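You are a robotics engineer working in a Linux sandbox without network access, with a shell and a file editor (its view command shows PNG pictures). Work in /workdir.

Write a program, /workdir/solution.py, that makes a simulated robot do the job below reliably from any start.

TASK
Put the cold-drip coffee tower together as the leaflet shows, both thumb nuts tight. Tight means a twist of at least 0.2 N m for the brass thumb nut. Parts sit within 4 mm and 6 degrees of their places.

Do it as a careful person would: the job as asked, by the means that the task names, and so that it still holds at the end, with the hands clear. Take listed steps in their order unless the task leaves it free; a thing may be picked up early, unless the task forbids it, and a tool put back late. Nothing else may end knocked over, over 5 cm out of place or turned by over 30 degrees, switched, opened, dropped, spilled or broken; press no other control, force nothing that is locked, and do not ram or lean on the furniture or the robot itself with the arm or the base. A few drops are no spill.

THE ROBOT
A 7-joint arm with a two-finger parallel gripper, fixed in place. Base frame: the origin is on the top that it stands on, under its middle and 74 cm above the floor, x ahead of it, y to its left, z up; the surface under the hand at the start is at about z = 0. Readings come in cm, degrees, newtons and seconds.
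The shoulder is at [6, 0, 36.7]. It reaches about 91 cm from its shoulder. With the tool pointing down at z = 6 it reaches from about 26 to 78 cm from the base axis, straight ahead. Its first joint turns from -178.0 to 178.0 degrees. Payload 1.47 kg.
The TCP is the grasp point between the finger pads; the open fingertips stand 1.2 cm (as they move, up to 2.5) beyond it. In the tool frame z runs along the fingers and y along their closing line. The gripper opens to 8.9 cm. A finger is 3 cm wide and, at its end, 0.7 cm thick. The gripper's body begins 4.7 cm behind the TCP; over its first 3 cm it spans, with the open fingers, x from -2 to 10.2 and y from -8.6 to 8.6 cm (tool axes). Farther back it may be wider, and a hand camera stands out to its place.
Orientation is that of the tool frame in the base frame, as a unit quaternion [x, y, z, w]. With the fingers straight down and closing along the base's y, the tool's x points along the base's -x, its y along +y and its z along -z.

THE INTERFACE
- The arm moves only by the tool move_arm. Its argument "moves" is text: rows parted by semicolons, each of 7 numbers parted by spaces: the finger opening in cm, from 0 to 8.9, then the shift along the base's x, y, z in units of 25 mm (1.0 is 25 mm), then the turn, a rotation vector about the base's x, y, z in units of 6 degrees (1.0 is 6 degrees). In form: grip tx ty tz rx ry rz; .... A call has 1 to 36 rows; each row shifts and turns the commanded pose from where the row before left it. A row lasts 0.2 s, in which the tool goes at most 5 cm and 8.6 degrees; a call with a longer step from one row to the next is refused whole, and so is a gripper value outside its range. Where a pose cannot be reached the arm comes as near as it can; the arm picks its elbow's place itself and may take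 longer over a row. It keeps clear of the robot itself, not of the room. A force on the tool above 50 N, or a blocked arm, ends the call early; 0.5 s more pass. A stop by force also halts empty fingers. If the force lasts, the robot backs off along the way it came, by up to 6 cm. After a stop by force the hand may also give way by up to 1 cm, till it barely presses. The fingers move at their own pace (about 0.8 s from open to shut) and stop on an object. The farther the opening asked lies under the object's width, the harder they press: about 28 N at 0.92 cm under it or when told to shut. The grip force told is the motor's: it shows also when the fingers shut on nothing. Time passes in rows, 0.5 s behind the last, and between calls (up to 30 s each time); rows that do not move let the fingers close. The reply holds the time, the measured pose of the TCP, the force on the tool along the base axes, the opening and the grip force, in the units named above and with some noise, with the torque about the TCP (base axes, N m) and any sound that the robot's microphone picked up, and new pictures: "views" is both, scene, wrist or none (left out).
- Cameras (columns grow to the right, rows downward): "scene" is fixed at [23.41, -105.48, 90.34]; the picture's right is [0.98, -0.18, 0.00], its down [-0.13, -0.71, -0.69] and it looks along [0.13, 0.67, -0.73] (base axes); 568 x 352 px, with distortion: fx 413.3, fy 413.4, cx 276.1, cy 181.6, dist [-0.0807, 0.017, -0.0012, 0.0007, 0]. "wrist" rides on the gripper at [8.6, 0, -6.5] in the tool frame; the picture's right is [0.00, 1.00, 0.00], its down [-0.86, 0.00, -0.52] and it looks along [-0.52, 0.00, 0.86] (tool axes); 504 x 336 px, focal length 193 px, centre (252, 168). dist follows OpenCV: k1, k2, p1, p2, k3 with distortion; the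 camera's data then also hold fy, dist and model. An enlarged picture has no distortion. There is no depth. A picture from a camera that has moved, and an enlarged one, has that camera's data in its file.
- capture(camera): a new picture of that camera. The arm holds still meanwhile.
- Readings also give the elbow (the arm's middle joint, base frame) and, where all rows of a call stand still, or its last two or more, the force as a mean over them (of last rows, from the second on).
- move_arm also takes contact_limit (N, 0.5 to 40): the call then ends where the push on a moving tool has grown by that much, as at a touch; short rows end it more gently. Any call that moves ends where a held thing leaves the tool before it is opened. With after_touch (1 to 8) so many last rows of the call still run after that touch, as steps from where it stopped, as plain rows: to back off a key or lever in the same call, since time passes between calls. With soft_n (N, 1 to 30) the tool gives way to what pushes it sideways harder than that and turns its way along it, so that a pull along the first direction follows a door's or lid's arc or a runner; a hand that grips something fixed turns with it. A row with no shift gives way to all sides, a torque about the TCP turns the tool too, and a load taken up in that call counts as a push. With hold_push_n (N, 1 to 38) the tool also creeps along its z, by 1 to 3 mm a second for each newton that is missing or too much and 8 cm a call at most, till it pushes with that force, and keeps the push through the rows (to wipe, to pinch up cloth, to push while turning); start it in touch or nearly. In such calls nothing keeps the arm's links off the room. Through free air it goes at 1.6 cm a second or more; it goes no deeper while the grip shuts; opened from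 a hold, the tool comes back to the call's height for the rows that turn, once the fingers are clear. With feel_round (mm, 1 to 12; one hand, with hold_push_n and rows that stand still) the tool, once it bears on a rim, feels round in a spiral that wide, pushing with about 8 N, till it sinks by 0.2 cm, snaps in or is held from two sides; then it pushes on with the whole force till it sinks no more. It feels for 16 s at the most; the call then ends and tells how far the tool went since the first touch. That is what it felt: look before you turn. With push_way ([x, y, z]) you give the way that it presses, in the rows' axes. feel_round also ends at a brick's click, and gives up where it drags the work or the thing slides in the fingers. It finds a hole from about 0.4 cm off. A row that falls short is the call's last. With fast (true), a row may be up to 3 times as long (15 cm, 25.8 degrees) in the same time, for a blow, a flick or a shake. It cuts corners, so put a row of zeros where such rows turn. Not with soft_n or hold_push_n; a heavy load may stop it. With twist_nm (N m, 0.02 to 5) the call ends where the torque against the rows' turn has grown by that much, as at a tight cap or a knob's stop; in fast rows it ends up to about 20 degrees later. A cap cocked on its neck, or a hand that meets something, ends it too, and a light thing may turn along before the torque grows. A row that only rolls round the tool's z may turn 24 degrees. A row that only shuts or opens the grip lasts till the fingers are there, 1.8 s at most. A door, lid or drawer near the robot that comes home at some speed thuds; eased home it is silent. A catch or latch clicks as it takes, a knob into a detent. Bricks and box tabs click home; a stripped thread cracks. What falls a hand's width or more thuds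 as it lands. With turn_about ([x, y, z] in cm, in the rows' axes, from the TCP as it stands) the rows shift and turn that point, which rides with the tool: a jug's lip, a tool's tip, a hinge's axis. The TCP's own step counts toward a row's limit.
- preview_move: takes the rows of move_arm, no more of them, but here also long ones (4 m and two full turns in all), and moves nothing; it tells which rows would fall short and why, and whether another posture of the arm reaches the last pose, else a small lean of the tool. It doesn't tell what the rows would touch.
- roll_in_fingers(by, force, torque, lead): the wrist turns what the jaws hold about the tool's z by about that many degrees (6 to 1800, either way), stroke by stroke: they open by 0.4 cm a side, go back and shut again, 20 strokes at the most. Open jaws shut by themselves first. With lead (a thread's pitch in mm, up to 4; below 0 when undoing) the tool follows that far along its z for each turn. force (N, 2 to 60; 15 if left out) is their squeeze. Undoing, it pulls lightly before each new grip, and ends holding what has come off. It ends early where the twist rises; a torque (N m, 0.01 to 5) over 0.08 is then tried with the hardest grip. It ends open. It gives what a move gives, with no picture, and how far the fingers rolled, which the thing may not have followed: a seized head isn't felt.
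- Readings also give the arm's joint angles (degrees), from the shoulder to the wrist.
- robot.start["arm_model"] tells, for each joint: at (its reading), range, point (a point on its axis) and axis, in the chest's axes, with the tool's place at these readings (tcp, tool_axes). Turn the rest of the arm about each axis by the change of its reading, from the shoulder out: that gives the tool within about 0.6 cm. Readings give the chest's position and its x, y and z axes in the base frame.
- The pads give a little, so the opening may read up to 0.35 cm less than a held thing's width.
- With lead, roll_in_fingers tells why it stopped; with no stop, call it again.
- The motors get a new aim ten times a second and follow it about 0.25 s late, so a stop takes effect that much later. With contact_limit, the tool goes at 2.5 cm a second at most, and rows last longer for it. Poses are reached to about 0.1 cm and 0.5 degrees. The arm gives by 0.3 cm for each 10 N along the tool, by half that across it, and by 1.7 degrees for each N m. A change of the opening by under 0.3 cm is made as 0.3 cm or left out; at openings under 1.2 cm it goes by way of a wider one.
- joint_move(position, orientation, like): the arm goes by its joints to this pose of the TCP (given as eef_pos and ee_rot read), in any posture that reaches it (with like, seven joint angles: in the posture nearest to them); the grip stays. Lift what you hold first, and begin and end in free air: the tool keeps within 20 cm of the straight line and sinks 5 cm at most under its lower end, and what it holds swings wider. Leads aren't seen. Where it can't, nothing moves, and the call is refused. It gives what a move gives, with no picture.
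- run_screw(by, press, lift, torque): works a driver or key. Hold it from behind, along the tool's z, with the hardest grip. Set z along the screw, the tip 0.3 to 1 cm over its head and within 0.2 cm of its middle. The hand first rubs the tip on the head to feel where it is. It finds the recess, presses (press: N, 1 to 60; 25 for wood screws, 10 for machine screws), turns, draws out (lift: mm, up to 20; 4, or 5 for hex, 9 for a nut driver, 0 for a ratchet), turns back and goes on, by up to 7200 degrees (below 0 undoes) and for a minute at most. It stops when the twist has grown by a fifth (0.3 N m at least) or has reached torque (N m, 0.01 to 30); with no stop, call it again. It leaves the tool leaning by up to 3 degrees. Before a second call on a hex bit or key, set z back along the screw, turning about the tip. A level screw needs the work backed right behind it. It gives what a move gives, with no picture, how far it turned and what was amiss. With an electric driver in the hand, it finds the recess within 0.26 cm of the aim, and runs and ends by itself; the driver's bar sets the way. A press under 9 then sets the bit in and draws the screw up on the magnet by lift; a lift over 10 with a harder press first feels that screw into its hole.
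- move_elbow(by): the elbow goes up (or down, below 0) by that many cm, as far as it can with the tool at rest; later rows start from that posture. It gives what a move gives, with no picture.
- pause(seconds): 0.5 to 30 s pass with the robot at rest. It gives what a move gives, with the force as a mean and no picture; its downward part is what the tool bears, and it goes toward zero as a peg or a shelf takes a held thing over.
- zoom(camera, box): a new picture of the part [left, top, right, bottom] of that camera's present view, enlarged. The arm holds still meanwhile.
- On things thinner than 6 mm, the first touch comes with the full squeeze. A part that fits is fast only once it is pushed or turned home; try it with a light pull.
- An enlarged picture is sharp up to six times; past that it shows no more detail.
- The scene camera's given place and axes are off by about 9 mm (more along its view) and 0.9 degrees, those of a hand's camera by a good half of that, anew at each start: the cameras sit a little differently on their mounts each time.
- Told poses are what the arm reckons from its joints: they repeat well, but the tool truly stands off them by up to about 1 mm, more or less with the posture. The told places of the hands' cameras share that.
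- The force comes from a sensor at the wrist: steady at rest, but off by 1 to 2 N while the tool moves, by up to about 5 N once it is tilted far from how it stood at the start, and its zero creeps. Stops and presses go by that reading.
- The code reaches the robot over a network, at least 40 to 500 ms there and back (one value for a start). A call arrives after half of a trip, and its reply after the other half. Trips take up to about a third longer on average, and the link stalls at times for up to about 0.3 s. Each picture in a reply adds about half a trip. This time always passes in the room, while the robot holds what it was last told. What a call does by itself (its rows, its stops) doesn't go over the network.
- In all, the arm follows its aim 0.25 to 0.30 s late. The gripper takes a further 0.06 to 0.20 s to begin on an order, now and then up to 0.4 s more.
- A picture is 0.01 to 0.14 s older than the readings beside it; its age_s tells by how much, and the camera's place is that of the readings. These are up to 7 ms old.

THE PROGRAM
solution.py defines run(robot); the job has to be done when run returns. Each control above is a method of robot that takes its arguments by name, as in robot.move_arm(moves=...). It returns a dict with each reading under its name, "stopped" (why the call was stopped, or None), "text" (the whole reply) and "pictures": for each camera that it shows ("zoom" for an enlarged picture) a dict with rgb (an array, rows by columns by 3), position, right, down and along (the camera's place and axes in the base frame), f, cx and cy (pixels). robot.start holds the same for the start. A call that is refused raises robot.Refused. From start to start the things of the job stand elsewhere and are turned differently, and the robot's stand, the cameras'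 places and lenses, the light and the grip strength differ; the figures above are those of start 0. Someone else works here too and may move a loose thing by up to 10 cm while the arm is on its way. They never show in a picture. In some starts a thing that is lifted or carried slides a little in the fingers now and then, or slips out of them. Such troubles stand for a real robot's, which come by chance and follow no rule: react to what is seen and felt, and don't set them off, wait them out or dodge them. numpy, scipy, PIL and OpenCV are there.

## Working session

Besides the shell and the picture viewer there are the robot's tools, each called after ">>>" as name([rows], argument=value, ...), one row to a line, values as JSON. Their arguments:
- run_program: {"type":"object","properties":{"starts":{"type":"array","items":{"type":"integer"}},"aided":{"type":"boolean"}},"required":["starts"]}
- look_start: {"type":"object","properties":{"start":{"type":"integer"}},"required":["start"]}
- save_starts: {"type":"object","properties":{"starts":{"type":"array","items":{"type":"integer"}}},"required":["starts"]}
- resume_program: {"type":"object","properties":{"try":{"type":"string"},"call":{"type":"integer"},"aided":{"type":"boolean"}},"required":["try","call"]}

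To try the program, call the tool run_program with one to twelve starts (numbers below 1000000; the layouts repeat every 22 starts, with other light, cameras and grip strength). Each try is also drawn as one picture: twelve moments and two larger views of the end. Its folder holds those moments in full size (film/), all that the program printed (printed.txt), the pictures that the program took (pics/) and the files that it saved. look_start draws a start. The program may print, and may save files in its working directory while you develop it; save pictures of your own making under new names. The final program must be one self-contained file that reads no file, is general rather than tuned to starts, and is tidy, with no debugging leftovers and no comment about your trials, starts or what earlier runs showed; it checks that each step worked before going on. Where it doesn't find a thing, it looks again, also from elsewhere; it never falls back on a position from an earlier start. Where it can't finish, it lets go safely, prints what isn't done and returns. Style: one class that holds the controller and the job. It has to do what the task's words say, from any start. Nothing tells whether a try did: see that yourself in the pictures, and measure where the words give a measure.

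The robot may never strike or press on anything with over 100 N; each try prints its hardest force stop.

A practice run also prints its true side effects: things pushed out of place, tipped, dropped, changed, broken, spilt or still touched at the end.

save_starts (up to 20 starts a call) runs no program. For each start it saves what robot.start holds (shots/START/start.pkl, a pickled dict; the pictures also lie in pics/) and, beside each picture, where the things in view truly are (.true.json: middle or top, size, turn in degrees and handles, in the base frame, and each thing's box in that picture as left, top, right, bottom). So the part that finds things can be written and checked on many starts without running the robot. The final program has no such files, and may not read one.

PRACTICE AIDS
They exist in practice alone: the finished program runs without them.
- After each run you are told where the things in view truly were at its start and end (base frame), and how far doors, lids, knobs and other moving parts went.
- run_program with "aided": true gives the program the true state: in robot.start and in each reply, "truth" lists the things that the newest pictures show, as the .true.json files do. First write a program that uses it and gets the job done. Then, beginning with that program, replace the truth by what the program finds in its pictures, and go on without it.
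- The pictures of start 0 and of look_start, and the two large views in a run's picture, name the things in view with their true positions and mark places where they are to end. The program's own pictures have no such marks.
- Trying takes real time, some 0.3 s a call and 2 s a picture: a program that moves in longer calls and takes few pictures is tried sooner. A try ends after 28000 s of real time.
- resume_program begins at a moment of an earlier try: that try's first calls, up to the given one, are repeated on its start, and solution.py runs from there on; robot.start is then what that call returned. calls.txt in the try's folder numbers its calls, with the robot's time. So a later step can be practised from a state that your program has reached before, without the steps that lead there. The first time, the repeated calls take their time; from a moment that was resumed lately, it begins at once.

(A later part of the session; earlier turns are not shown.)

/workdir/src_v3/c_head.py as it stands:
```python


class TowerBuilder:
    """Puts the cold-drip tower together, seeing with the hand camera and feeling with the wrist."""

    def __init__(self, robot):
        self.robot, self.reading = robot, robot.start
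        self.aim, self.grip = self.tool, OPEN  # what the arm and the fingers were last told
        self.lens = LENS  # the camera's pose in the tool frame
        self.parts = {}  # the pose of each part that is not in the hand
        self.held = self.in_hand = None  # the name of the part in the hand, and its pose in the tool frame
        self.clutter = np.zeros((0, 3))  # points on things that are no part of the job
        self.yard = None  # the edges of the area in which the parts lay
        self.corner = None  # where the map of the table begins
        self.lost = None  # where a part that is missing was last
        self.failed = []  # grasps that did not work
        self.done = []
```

View /workdir/v/a.png

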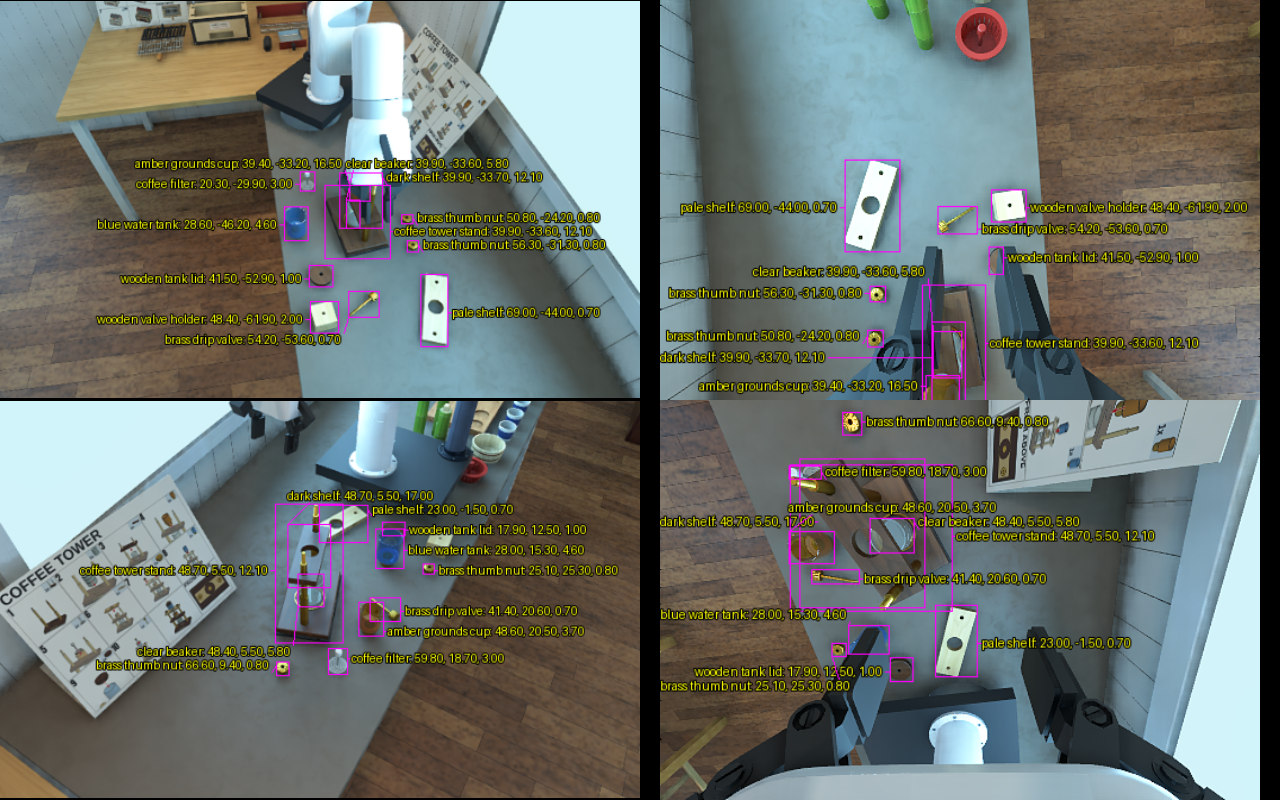

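```bash
cd /workdir; wc -l src/*.py; cat src/c_job.py
```

```text
  200 src/c_find.py
   24 src/c_head.py
  313 src/c_job.py
  235 src/c_look.py
  202 src/c_motion.py
   71 src/c_plan.py
  116 src/c_vision.py
  261 src/geo.py
  178 src/hand.py
  158 src/job.py
 1758 total

    # ---- handling

    def take(self, name, plan):
        """Pick a part up as planned. False if it has moved meanwhile or is not got at, so that a new plan is needed."""
        width, before = plan.grip.width, self.parts[name]
        descent = raised(plan.tool, np.arange(0, HOVER))
        room = self.clearance(descent, width + 0.9, self.obstacles(without=name))[0].min()
        opening = width + np.clip(2 * room - 0.3, 0.9, 2)
        self.failed.append(plan.tool)
        self.set_grip(min(opening, self.grip))
        if not self.reach(plan.tool, HOVER):
            return False
        self.set_grip(opening)
        if not (above := self.inspect(name)):
            self.missed.append(before)
            self.relocate(name, before)
            return False
        seen, moved = self.parts[name], twist_between(before, self.parts[name])
        if np.linalg.norm(moved[:3]) > min(room, 0.7) + 0.15 or np.linalg.norm(moved[3:]) > 5:
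            self.failed.pop()
            return False
        tool = seen @ inverse(before) @ plan.tool
        if not self.can_follow(self.line(tool, 1.0)):
            return False
        self.slide(raised(tool, HOVER - 0.5))
        arrived = self.slide(tool, 0.5, contact_limit=5)
        beside = self.inspect(name)
        if not (arrived and beside and np.linalg.norm((self.parts[name] - seen)[:3, 3]) < 0.4):
            self.slide(raised(tool, HOVER))
            return False
        freedom = np.r_[self.freedom(name, seen), [UPWARD]]
        place, _ = self.refine(name, self.parts[name], [above, beside], freedom, hold=0.3)
        self.set_grip(width - 1.2)
        if not max(width - 0.55, 0.05) < self.reading["gripper_width"] < width + 0.35:
            self.set_grip(opening)
            self.shift(HOVER * EZ)
            return False
        self.failed.pop()
        planned = inverse(plan.grip.pose)
        off = twist_between(planned, inverse(self.tool) @ place @ inverse(seen) @ tool @ planned)
        self.held, self.width = name, width
        self.in_hand = self.seated = nudge(planned, off * [1, 0, 1, 0, 1, 0])  # the pads centre it and square it up
        del self.parts[name]
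        self.measure_held(standing=True)
        path = raised(self.aim, np.arange(0, HOVER + 0.1, 1))
        gap = self.clearance(path, width, self.obstacles(), self.load)[0]
        blocked = np.flatnonzero(gap < min(gap[0] - 0.3, 0.5))
        self.follow(path[:max(blocked[0] - 1, 3)] if len(blocked) else path)
        return True

    def let_go(self, place):
        """Open the fingers and draw the hand up off the part, which stays at place."""
        name, self.held = self.held, None
        self.parts[name] = place
        self.set_grip(self.width + 1.2)
        self.shift(HOVER * EZ)

    def put_aside(self):
        """Set the held part on the table where there is room, as nearly upright as its grip allows."""
        name, near = self.held, self.measure_held()
        for choice, release in enumerate(releases_of(name)):
            for place in self.rank_places(self.free_places(name, near, release), (0, HOVER))[:12:4]:
                if self.reach(place @ inverse(self.in_hand), HOVER):
                    self.measure_held()
                    self.slide(raised(place, 0.9) @ inverse(self.in_hand), 1.0)
                    self.slide(raised(place, -0.5) @ inverse(self.in_hand), 0.2, contact_limit=4)
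                    self.let_go(raised(place, -0.3))
                    if choice:
                        self.fallen.add(name)
                        self.relocate(name, place)
                    return
        raise Trouble(f"the {name} can't be set down as it is held")

    def fetch(self, name, detours_only=False):
        """Pick a part up in a way that suits its seat, first moving it to where that can be done if need be."""
        patience = 12
        for _ in range(10):
            plan = Record(cost=np.inf) if detours_only else self.choose_grasp(name, self.seats(name), rises_of(name))
            detour = self.plan_detour(name) if plan.cost > patience else plan
            direct = plan.cost <= detour.cost + patience / 2
            if not np.isfinite(min(plan.cost, detour.cost)):
                self.make_room(name)
            elif self.take(name, plan if direct else detour):
                if direct or detours_only:
                    return
                self.put_aside()
                patience *= 3
        raise Trouble(f"the {name} could not be picked up")

    def move_aside(self, name):
        """Take a part to a free place; if it slips away meanwhile, find out where it has got to."""
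        try:
            self.fetch(name, detours_only=True)
            self.put_aside()
        finally:
            if name not in (*self.parts, self.held):
                self.recover(name)

    def make_room(self, name):
        """Move aside the loose parts that keep the hand from a part."""
        parts, blockers = dict(self.parts), []
        loose = [other for other in STEPS if other in parts and other not in (name, *self.done)]
        for other in sorted(loose, key=lambda other: np.linalg.norm((parts[other] - parts[name])[:2, 3]))[:3]:
            blockers.append(other)
            self.parts = {kept: at for kept, at in parts.items() if kept not in blockers}
            freed, self.parts = np.isfinite(self.plan_detour(name).cost), parts
            movable = [other for other in blockers if freed and np.isfinite(self.plan_detour(other).cost)]
            if movable:
                return self.move_aside(movable[-1])
        raise Trouble(f"there is no way to take the {name}")

    def plan_detour(self, name):
        """The best way to take a part to a free place, setting it as nearly upright as can be."""
        for release in releases_of(name):
            plan = self.choose_grasp(name, self.free_places(name, self.parts[name], release), (0, HOVER), False)
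            if np.isfinite(plan.cost):
                break
        return plan

    def align(self, goal):
        """Bring the held part to a nearby pose as exactly as the arm's steps allow, and give its place."""
        for _ in range(5):
            place = self.measure_held()
            error = twist_between(place, goal)
            if np.abs(error[3:]).max() > 0.5:
                self.slide(goal @ inverse(self.in_hand), 1.0)
            elif np.abs(error[:3] / [1, 1, 3]).max() > 0.055:
                self.shift(error[:3], 1.0)
            else:
                return place
        return self.measure_held()

    # ---- the job

    def seats(self, name):
        """The poses, all alike, that a part is to have in the tower, using its play to keep the stack in line."""
        base, offset = STEPS[name]
        inward = (self.parts["stand"] - self.parts[base])[:3, 3] * [1, 1, 0]
        return pose(unit(inward) * min(np.linalg.norm(inward), PLAY)) @ self.parts[base] @ pose(offset) @ turns_of(name)

    def in_seat(self, name, rise=0):
        """Whether a part, as last measured, is in its seat or no more than rise over it."""
        middle = [shape_of(name).height / 2 * EZ]
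        x, y, z = (carry(self.parts[name], middle) - carry(self.seats(name)[0], middle))[0]
        return np.linalg.norm([x, y, z - np.clip(z, 0, rise)]) < 0.4 and tilt_of(self.parts[name]) < 6 + 10 * rise

    def sight_seat(self, name):
        """Carry the held part up to its seat, and measure from there what it goes onto."""
        for second_try in (False, True):
            if second_try:
                self.find_tower()
            mouth = raised(self.choose_seat(), kind_of(name).entry)
            stations = self.stations_for(mouth[:3, 3], raised(mouth, 3) @ inverse(self.in_hand))
            if any(self.visit(station) and self.inspect(STEPS[name][0], mouth[:3, 3]) for station in stations):
                return
        raise Trouble(f"the seat of the {name} is not to be seen")

    def trials(self, name, target):
        """Poses round a seat at which to try the held part, each with the push that is allowed there."""
        if name != "valve":
            return [(target, 3.5)] + [(pose(by) @ target, 7) for by in (0 * EX, *(0.1 * circle(5)), *(0.2 * circle(7)))]
        # The camera can't tell well how far the valve has rocked between the pads.
        knob, closing = target @ pose(KNOB * EZ), inverse(self.in_hand)[:3, 1]
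        return [(knob @ turn(closing, rock) @ inverse(knob) @ target, 3.5) for rock in (0, 3, -3, 6, -6, 9.5, -9.5)]

    def insert(self, name):
        """Lower the held part into its seat, trying a little to the sides where it catches."""
        part = kind_of(name)
        self.sight_seat(name)
        self.measure_held()
        target, height = self.choose_seat(), part.entry + 0.6
        self.travel(raised(target, part.drop) @ inverse(self.in_hand), part.entry + 2 - part.drop)
        self.slide(raised(target, height) @ inverse(self.in_hand), 1.0)
        for trial, push in self.trials(name, target):
            above = self.align(raised(trial, height))[2, 3] - target[2, 3] - part.drop
            top = self.tool[2, 3]
            self.shift(-(above + 0.15) * EZ, 0.15, contact_limit=push)
            short = above - (top - self.tool[2, 3])
            if short < np.clip((part.entry - part.drop) / 2, 0.3, 0.7 + 0.8 * part.drop):
                self.let_go(raised(target, part.thread))
                return
            height = part.drop + short + 0.6
            self.shift(0.6 * EZ)
            askew = part.period and tilt_of(self.measure_held()) > 3
            if askew or not len(self.rank_places(target[None], rises_of(name))):  # it has slid, and needs a new grip
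                break
        self.shift((part.entry + 2 - height) * EZ, 0.5)
        raise Trouble(f"the {name} does not go into its seat")

    def stroke(self, name, tool, by, **options):
        """Give a nut a part of a turn, and tell whether the torque was reached.

        The stroke is short and evenly about the tool's planned heading, as the elbow swings along with the wrist.
        """
        self.set_grip(kind_of(name).width + 1.2)
        self.slide(pose([*self.parts[name][:2, 3], self.aim[2, 3]], tool[:3, :3]) @ turn(EZ, -by / 2))
        return "torque" in str(self.call("roll_in_fingers", by=by, lead=LEAD, **options)["stopped"])

    def tighten(self, name):
        """Turn a nut that is on its stud down, and tell whether it got tight."""
        nut, grip, seat = kind_of(name), grips_for(name, 0)[0].pose, self.seats(name)[0]
        self.parts[name] = pose([*self.parts[name][:2, 3], max(self.parts[name][2, 3], seat[2, 3])])
        tools = raised(self.seats(name), nut.thread) @ grip
        tool = tools[self.strain(name, tools, nut.width, nut.width + 1.2, (0, 4)).argmin()]
        self.set_grip(nut.width + 1.2)
        self.travel(tool, 4)
        tight = False
        if self.inspect(name) and self.slide(pose([*self.parts[name][:2, 3], tool[2, 3]], tool[:3, :3]), 0.4,
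                                             contact_limit=5):
            tight = any(self.stroke(name, tool, 90, torque=0.23) for _ in range(32))
            self.stroke(name, tool, 45, force=60, torque=0.4)
            self.parts[name] = pose([*self.parts[name][:2, 3], seat[2, 3]])
            self.set_grip(nut.width + 1.2)
        self.shift(HOVER * EZ)
        return tight

    def check(self, name):
        """Tell whether a part that was put into the tower sits in its seat, minding that the tower may have moved."""
        if self.review(name) and self.in_seat(name):
            return True
        self.find_tower()
        seat = self.parts[name] = self.seats(name)[0]
        if not self.review(name):
            try:
                self.relocate(name, seat)
            except Trouble:
                print(f"The {name} is hidden; it was felt to go home and lies nowhere else.")
                self.parts[name] = seat
        return self.in_seat(name)

    def recover(self, name):
        """Find a part that was not seen or has slipped away: in the tower if it was lost there, else on the table."""
        near, seat = self.parts["stand"] if self.lost is None else self.lost, self.seats(name)[0]
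        if np.linalg.norm((near - seat)[:2, 3]) < 2:
            self.parts[name] = seat
            self.shift(HOVER * EZ)
            if self.review(name):
                return
        self.relocate(name, near)

    def fit(self, name):
        """Put one part in its place, trying again after each mishap."""
        thread = kind_of(name).thread
        for _ in range(8):
            try:
                if self.held:
                    self.put_aside()
                if name not in self.parts:
                    self.recover(name)
                if not self.in_seat(name, thread):
                    self.fetch(name)
                    self.insert(name)
                tight = not thread or self.tighten(name)
                if self.check(name) and tight:
                    middle = shape_of(name).height / 2 * EZ
                    self.parts[name] = pose([*carry(self.parts[name], [middle])[0, :2], self.seats(name)[0, 2, 3]],
                                            self.seats(name)[0, :3, :3])
                    return
                print(f"Trying again: the {name} is not home.")
            except self.mishaps as trouble:
                print(f"Trying again: {trouble}.")
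        raise Trouble(f"the {name} could not be fitted")

    def gather(self):
        """Bring within easy reach any part to which the growing tower would bar the way."""
        loose, later = dict(self.parts), {}
        for name in STEPS:
            if name in loose:
                later[name] = self.plan_detour(name).cost
            self.parts[name] = self.seats(name)[0]
        self.parts = loose
        for name, cost in later.items():
            if cost > 15 and name in self.parts and not self.held and self.plan_detour(name).cost <= cost - 5:
                try:
                    self.move_aside(name)
                except self.mishaps as trouble:
                    print(f"Leaving the {name} for later: {trouble}.")

    def build(self):
        if not self.parts:
            self.survey()
            self.gather()
        for name in STEPS:
            if name not in self.done:
                self.fit(name)
                self.done.append(name)

    def withdraw(self):
        """Set down whatever is still in the hand, and take the hand well away from the work."""
        with contextlib.suppress(*self.mishaps):
            if self.held:
                self.put_aside()
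        with contextlib.suppress(*self.mishaps):
            if self.held:
                self.shift(-self.aim[2, 3] * EZ, 0.4, contact_limit=4)
                self.let_go(self.tool @ self.in_hand)
            for lookout in map(from_polar, self.lookouts):
                if np.linalg.norm((lookout - self.aim)[:2, 3]) > 18 and self.visit(lookout):
                    break

    def work(self):
        try:
            self.build()
        except Exception as trouble:  # whatever went wrong, the hand still has to let go
            print(f"Giving up: {trouble}.")
        self.withdraw()
        left = [name for name in STEPS if name not in self.done]
        print(f"Not done: {', '.join(left)}." if left else "The tower is together and both nuts are tight.")


def run(robot):
    TowerBuilder(robot).work()
```

```bash
cd /workdir; cat src/c_head.py src/job.py src/c_plan.py
```

```text
class TowerBuilder:
    """The robot's controller and the job."""

    def __init__(self, robot):
        self.robot, self.reading = robot, robot.start
        self.aim, self.grip = self.tool, OPEN  # what the arm and the fingers were last told
        self.lens = LENS  # the camera's pose in the tool frame
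        self.parts = {}  # the pose of each part that is not in the hand
        self.held = self.in_hand = None  # the name of the part in the hand, and its pose in the tool frame
        self.seated = None  # that pose as it was when the part was gripped, or after it last slid
        self.width = 0  # of the part in the hand, between the pads
        self.clutter = np.zeros((0, 3))  # points on things that are no part of the job
        self.yard = np.zeros((1, 3))  # the edges of the area in which the parts lay
        self.corner = None  # where the map of the table begins
        self.lost = None  # where a part that is missing was last
        self.floor = 0  # how high such a part may stand, anywhere on the table, while it is looked for
        self.fallen = set()  # the parts that may have fallen over
        self.missed = []  # places at which a part was looked for in vain
        self.failed = []  # grasps that did not work
        self.lookouts = []  # the stations from which the table was surveyed
        self.done = []
        self.mishaps = (Trouble, robot.Refused)
# ---- the parts, their grips and their seats

TINT_AXES = np.array([[0, 1, 0], [1, -1, 0], [0, -1, 1]]).T  # from colours to green, red less green, blue less green


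def kind(tint, period=0, width=0, low=0, band=(0, 0), offsets=(0,), entry=0, drop=0, thread=0, tilts=(0,)):
    """How a part looks and is handled.

    tint: its colour against the table; period: the turn after which it looks the same, 0 if round;
    width: between the pads; low: the pads' lowest point; band: the heights by which they hold it;
    offsets: where along it they may do so; entry: how far over its seat it first meets the tower;
    drop: how far over its seat it is let go, where the hand has no room farther down;
    thread: how far over its seat it stays till it is screwed down;
    tilts: those at which it can rest on the table, the usual one first
    """
    return Record(tint=np.array(tint), period=period, width=width, low=low, band=band, offsets=offsets,
                  entry=entry, drop=drop, thread=thread, tilts=tilts)


ALONG_SHELF = (0, -1.3, 1.3, -2.65, 2.65, -4.5, 4.5, -6.5, 6.5)
KINDS = {
    "stand": kind((-0.3, 0.2, -0.1), 180),
    "beaker": kind((0.2, -0.14, 0.06), 0, 5.8, 3.8, (3.8, 6.8), entry=0.4, tilts=(0, 90)),
    "dark shelf": kind((-0.37, 0.23, -0.13), 180, 5.6, 0.25, (0, 1.4), ALONG_SHELF, 12.8, 1.0),
    "cup": kind((-0.37, 0.35, -0.55), 0, 5.0, 4.4, (4.4, 7.4), entry=2.6, tilts=(0, 68, 90, 180)),
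    "filter": kind((0.37, -0.05, 0.04), 0, 1.4, 4.75, (4.5, 6.0), entry=4.5, tilts=(0, 104)),
    "pale shelf": kind((0.47, 0.13, -0.12), 180, 5.6, 0.25, (0, 1.4), ALONG_SHELF, 2.8),
    "nut": kind((0.15, 0.17, -0.62), 0, 2.7, 0.35, (0.45, 1.6), entry=1.4, drop=0.8, thread=0.8, tilts=(0, 90, 180)),
    "tank": kind((-0.3, -0.4, 0.38), 0, 5.8, 6.0, (6.0, 9.2), entry=2.6, tilts=(0, 59, 90, 180)),
    "lid": kind((-0.33, 0.22, -0.11), 0, 5.8, 0.8, (0.7, 1.9), entry=0.7, tilts=(0, 90, 180)),
    "valve": kind((-0.3, 0.15, -0.47), entry=7.1, drop=2.2, tilts=(82.5,)),
    "holder": kind((0.55, 0.12, -0.11), 90),
}
LEAD = 1.25  # of the studs' thread, in mm
LEAFLET = Record(width=42, height=27, lean=0.5)  # lean: how far it goes back for each cm that it rises
PLAY = 0.08  # how far off the middle of its seat a part still goes in with ease
KNOB = 7.9  # from the valve's tip to the middle of its knob
# The leaflet's order: each part, what it goes onto, and its seat there.
STEPS = {
    "beaker": ("stand", (0, 0, 2.4)),
    "dark shelf": ("stand", (0, 0, 11.4)),
    "cup": ("dark shelf", (0, 0, -1.2)),
    "filter": ("cup", (0, 0, 3.0)),
    "pale shelf": ("stand", (0, 0, 21.4)),
    "nut 1": ("stand", (POSTS[0], 0, 22.8)),
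    "nut 2": ("stand", (POSTS[1], 0, 22.8)),
    "tank": ("pale shelf", (0, 0, -1.2)),
    "lid": ("tank", (0, 0, 8.5)),
    "valve": ("lid", (0, 0, -5.2)),
}
# Where the hand looks from, in polar terms, with bearings counted from the spot that the scene camera aims at.
AHEAD = [(38, -14, 38, 0, -10, 0), (45, 0, 38, 0, -10, 0), (38, 14, 38, 0, -10, 0), (71, 12, 38, 0, -31, 0),
         (64, 4, 38, 0, -31, 0), (71, -4, 38, 0, -31, 0), (64, -12, 38, 0, -31, 0)]
ASIDE = [(64, 24, 38, 0, -31, 0), (45, 28, 38, 0, -10, 0), (38, 42, 38, 0, -10, 0), (45, 56, 38, 0, -10, 0),
         (36, 68, 38, 0, -10, 0), (31, 84, 38, 0, 0, 0), (40, 90, 38, 0, -10, 0), (31, 106, 38, 0, 0, 0)]
AGAIN = [(76, 5, 38, 0, -40, 0), (60, 9, 38, 0, 0, 90), (36, 20, 38, 0, 0, -60), (55, 35, 38, 0, 0, 60),
         (50, 60, 38, 0, 0, 60), (45, 78, 38, 0, 0, 0), (42, 110, 38, 0, 0, 0), (31, 128, 38, 0, 0, 0)]
PLATE = Record(solids=[(0, 7, 10, 13.6, 17.3)], place=pose(4.2 * EY))  # the robot stands on it
OWN_BODY = np.concatenate([carry(PLATE.place, skin(PLATE.solids, 1.3)),
                           skin([(0, 0, 7, 11, 0), (6, 10, 28, 6.3, 0), (6, 28, 44, 10, 0)], 2.5),
                           skin([(0, 10, 70, 2.5, 0)], 2.5) + MAST])


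def kind_of(name):
    return KINDS[name.rstrip(" 12")]


def turns_of(name):
    """The turns about a part's own axis that leave it as it is."""
    return turn(EZ, np.arange(0, 360, kind_of(name).period or 12))


def rises_of(name):
    """Heights over its seat through which a part is lowered."""
    part = kind_of(name)
    return np.unique([part.drop, *np.arange(part.drop, part.entry, 3), part.entry + 2])


def pinch(width, low, band, pitch):
    """The tool's pose, leaning by pitch, whose pads reach down to low and bear evenly on a band of heights at x = 0."""
    frame = turn(EY, pitch) @ DOWN
    pad = carry(frame, grid((EX, 1.6, 0.1), (EZ, 1.9, 0.1)) + (fingertip(width) - 1.9) * EZ)
    rise = low - pad[:, 2].min()
    return pose([-pad[(pad[:, 2] + rise >= band[0]) & (pad[:, 2] + rise <= band[1]), 0].mean(), 0, rise]) @ frame


def grounded(name, place):
    """A part's place, raised as far as need be for it not to reach into the table."""
    return raised(place, lack(carry(place, skin(shape_of(name).solids, 0.15))[:, 2].min(), 0))


@functools.cache
def resting(name, tilt):
    """The pose of a tilted part that just touches the table."""
    return grounded(name, turn(EY, tilt))


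def rest_of(name, place):
    return min(kind_of(name).tilts, key=lambda tilt: abs(tilt - tilt_of(place)))


def hold(cost, width, low, band, along, skew=0, pitches=range(-60, 41, 10)):
    """A place for the pads on a resting part; along: how far along the table; skew: how far off square they stand."""
    return Record(cost=cost, width=width, low=low, band=band, along=along, skew=skew, pitches=pitches)


def holds_on(name, tilt):
    """Where a part that rests at a tilt can be held."""
    part, (_, bottom, top, _, _), knob, needle = kind_of(name), shape_of(name).solids[-1], (0.9, 1.3), (0.3, 0.8)
    if name == "valve":
        return [hold(0, 2.2, 0.2, knob, 8), hold(3, 2.2, 0.55, knob, 8), hold(2, 2.2, 0.2, knob, 8.5),
                hold(4, 2.2, 0.2, knob, 9), hold(6, 0.46, 0.15, needle, 5), hold(8, 0.46, 0.15, needle, 3),
                *(hold(4 + abs(skew) / 8, 2.4, 0.2, knob, KNOB, skew) for skew in (-42, -25, 25, 42))]
    if tilt == 0:
        hole_and_end = [hold(8, 7.45, 0.2, part.band, 5, skew, (0, -10, -15)) for skew in (-90, 90) if "shelf" in name]
        return [hold(x ** 2 / 15, part.width, part.low, part.band, x) for x in part.offsets] + hole_and_end
    if tilt == 180:
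        return [hold(0, part.width, max(top - bottom - 2.6, 0.2), (0, top - bottom), 0)]
    holds = []
    for _, low, high, radius, _ in shape_of(name).solids:
        for height in {max(high - 1.8, (low + high) / 2), (low + high) / 2}:
            x, _, z = carry(resting(name, tilt), [height * EZ])[0]
            holds += [hold(cost + lack(height, top - 1.8) / 2 + 3 * (high < top), 2 * radius, max(z - under, 0.2),
                           (z - 0.2, z + 0.2), x) for cost, under in ((0, 1.3), (2, 0.7))]
    return holds


@functools.cache
def grips_for(name, tilt):
    """Ways to hold a resting part, plainest first: the cost, the width, and the tool's pose in the part's frame."""
    grips, body = [], carry(resting(name, tilt), skin(shape_of(name).solids, 0.5))
    if "shelf" in name:
        body = body[np.linalg.norm(body[:, :2], axis=1) > SHELF_HOLE]
    for spot, pitch in ((spot, pitch) for spot in holds_on(name, tilt) for pitch in spot.pitches):
        lean = abs(pitch) / 20
        facings = {180: ((pitch + 40) / 25) ** 2, 0: 3 + lean} if tilt % 180 else {0: lean + (pitch > 0)}
        for facing, awkward in facings.items():
            tool = pose(spot.along * EX) @ turn(EZ, facing + spot.skew) @ pinch(spot.width, spot.low, spot.band, pitch)
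            fingers = finger_solids(spot.width + 0.9 * bool(spot.skew))
            if (min(depth_in(solid, carry(inverse(tool), body)).min() for solid in HAND_SOLIDS) > 0.3
                    and min(depth_in(solid, carry(inverse(tool @ ACROSS), body)).min() for solid in fingers) > -0.05):
                grips.append(Record(cost=spot.cost + awkward, width=spot.width, skew=spot.skew,
                                    pose=inverse(resting(name, tilt)) @ tool))
    return sorted(grips, key=lambda grip: grip.cost)


def releases_of(name):
    """Poses over the table in which a part may be let go, the most upright and the lowest first.

    A flat part that is let go on a slant drops onto its foot.
    """
    tilts = {*kind_of(name).tilts, *((35, 55, 70) if 180 in kind_of(name).tilts and shape_of(name).height < 2 else ())}
    choices = sorted(itertools.product(tilts, (0.3, 1, 2, 3)), key=lambda choice: choice[0] / 30 + choice[1])
    return [raised(resting(name, tilt), height) for tilt, height in choices]


class Trouble(Exception):
    """A step did not go as it should."""

    # ---- choosing grasps

    def strain(self, name, tools, width, opening, rises):
        """What speaks against working at each tool pose, to be come to from straight above; inf where it can't be."""
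        cloud, cost = self.obstacles(without=name), np.full(len(tools), np.inf)
        height = np.minimum(*(self.clearance(tools, gape, cloud[:0])[1] for gape in (width, opening)))
        left, gap = np.flatnonzero((height > 0) & (posture(tools).spare > 0.05)), np.full(len(tools), 9.0)
        for rise in rises:
            gap[left] = np.minimum(gap[left], self.clearance(raised(tools[left], rise), opening, cloud)[0])
            left = left[gap[left] > -0.05]
        if len(left):
            cost[left] = (self.postures(tools[left], max(rises), cloud)[0] + self.astray(tools[left]) / 5
                          + 100 * lack(height[left], 0.12) + 1.5 * lack(gap[left], 2) ** 2 + 60 * lack(gap[left], 0.3))
        return cost

    def astray(self, tools):
        """How far the hand reaches, low down, out of the area of the parts, to where unseen things may stand."""
        bulk = carry(tools, [[0, 0, 0], [10, 0, -8], [0, 7, -6], [0, -7, -6], [0, 0, -15], [0, 0, -25]])
        return np.minimum(lack(0.3 * bulk[..., 2], self.outside(bulk)), lack(bulk[..., 2], 33)).max(axis=1)

    def outside(self, points):
        """How far points lie outside of the area in which the parts were found."""
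        return (points[..., :2] @ self.yard[:, :2].T + self.yard[:, 2]).max(axis=-1)

    def choose_grasp(self, name, targets, rises, square=True):
        """The best way to take a part to one of targets: its cost, the grip, and the tool's pose for taking it."""
        best, places = Record(cost=np.inf), self.parts[name] @ turns_of(name)
        for grip in grips_for(name, rest_of(name, self.parts[name])):
            if grip.cost >= best.cost:
                break
            if square and grip.skew:
                continue
            tools = places @ grip.pose
            taking = grip.cost + self.strain(name, tools, grip.width, grip.width + 0.9, (0, HOVER / 2, HOVER))
            for tool in self.failed:
                taking += 4 * (np.abs(tools - tool)[:, :3] * [4, 4, 4, 0.5] < 1).all(axis=(1, 2))
            if taking.min() < best.cost:
                placing = self.strain(name, targets @ grip.pose, grip.width, grip.width + 1.2, rises)
                cost = taking.min() + placing.min(initial=np.inf)
                if cost < best.cost:
                    best = Record(cost=cost, grip=grip, tool=tools[taking.argmin()])
        return best

    def rank_places(self, places, rises):
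        """Those places for the held part that its grip allows, the one that suits it best first."""
        cost = self.strain(self.held, places @ inverse(self.in_hand), self.width, self.width + 1.2, rises)
        return places[np.argsort(cost)[:np.isfinite(cost).sum()]]

    def choose_seat(self):
        """Of the held part's poses in the tower, the one that suits its grip best."""
        seats = self.rank_places(self.seats(self.held), rises_of(self.held))
        if not len(seats):
            raise Trouble(f"the {self.held} can't be put in its seat as it is held")
        return seats[0]

    def free_places(self, name, near, release):
        """Places over the table, between the parts and well within reach, where a part may be let go in a pose."""
        spots = self.parts["stand"][:3, 3] * [1, 1, 0] + level_grid(44, 2)
        radius = np.linalg.norm((spots - SHOULDER)[:, :2], axis=1)
        spots = spots[(radius > 30) & (radius < 66) & (self.outside(spots) < 0)]
        body = carry(release, skin(shape_of(name).solids, 1.5)) * [1, 1, 0]
        centre = (body.max(axis=0) + body.min(axis=0)) / 2
        places = (pose(spots)[:, None] @ turn(EZ, np.arange(0, 360, 15)) @ pose(-centre)).reshape(-1, 4, 4)
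        feet = carry(places, np.unique(body.round(1), axis=0))
        cloud = np.concatenate([self.obstacles(without=name), OWN_BODY])
        room = cKDTree(cloud[:, :2]).query(feet[..., :2], distance_upper_bound=7)[0].min(axis=1).clip(0, 7)
        cost = 2 * lack(1, self.outside(feet).max(axis=1)) + np.linalg.norm((places - near)[:, :2, 3], axis=1) / 30
        free = (room > 1.4) & (cost < 12)
        places = places[free][np.argsort((cost - room)[free])[:180:2]] @ release
        return np.concatenate([places, places @ turn(EZ, 180)]) if release[2, 2] < 1 and name != "valve" else places
```

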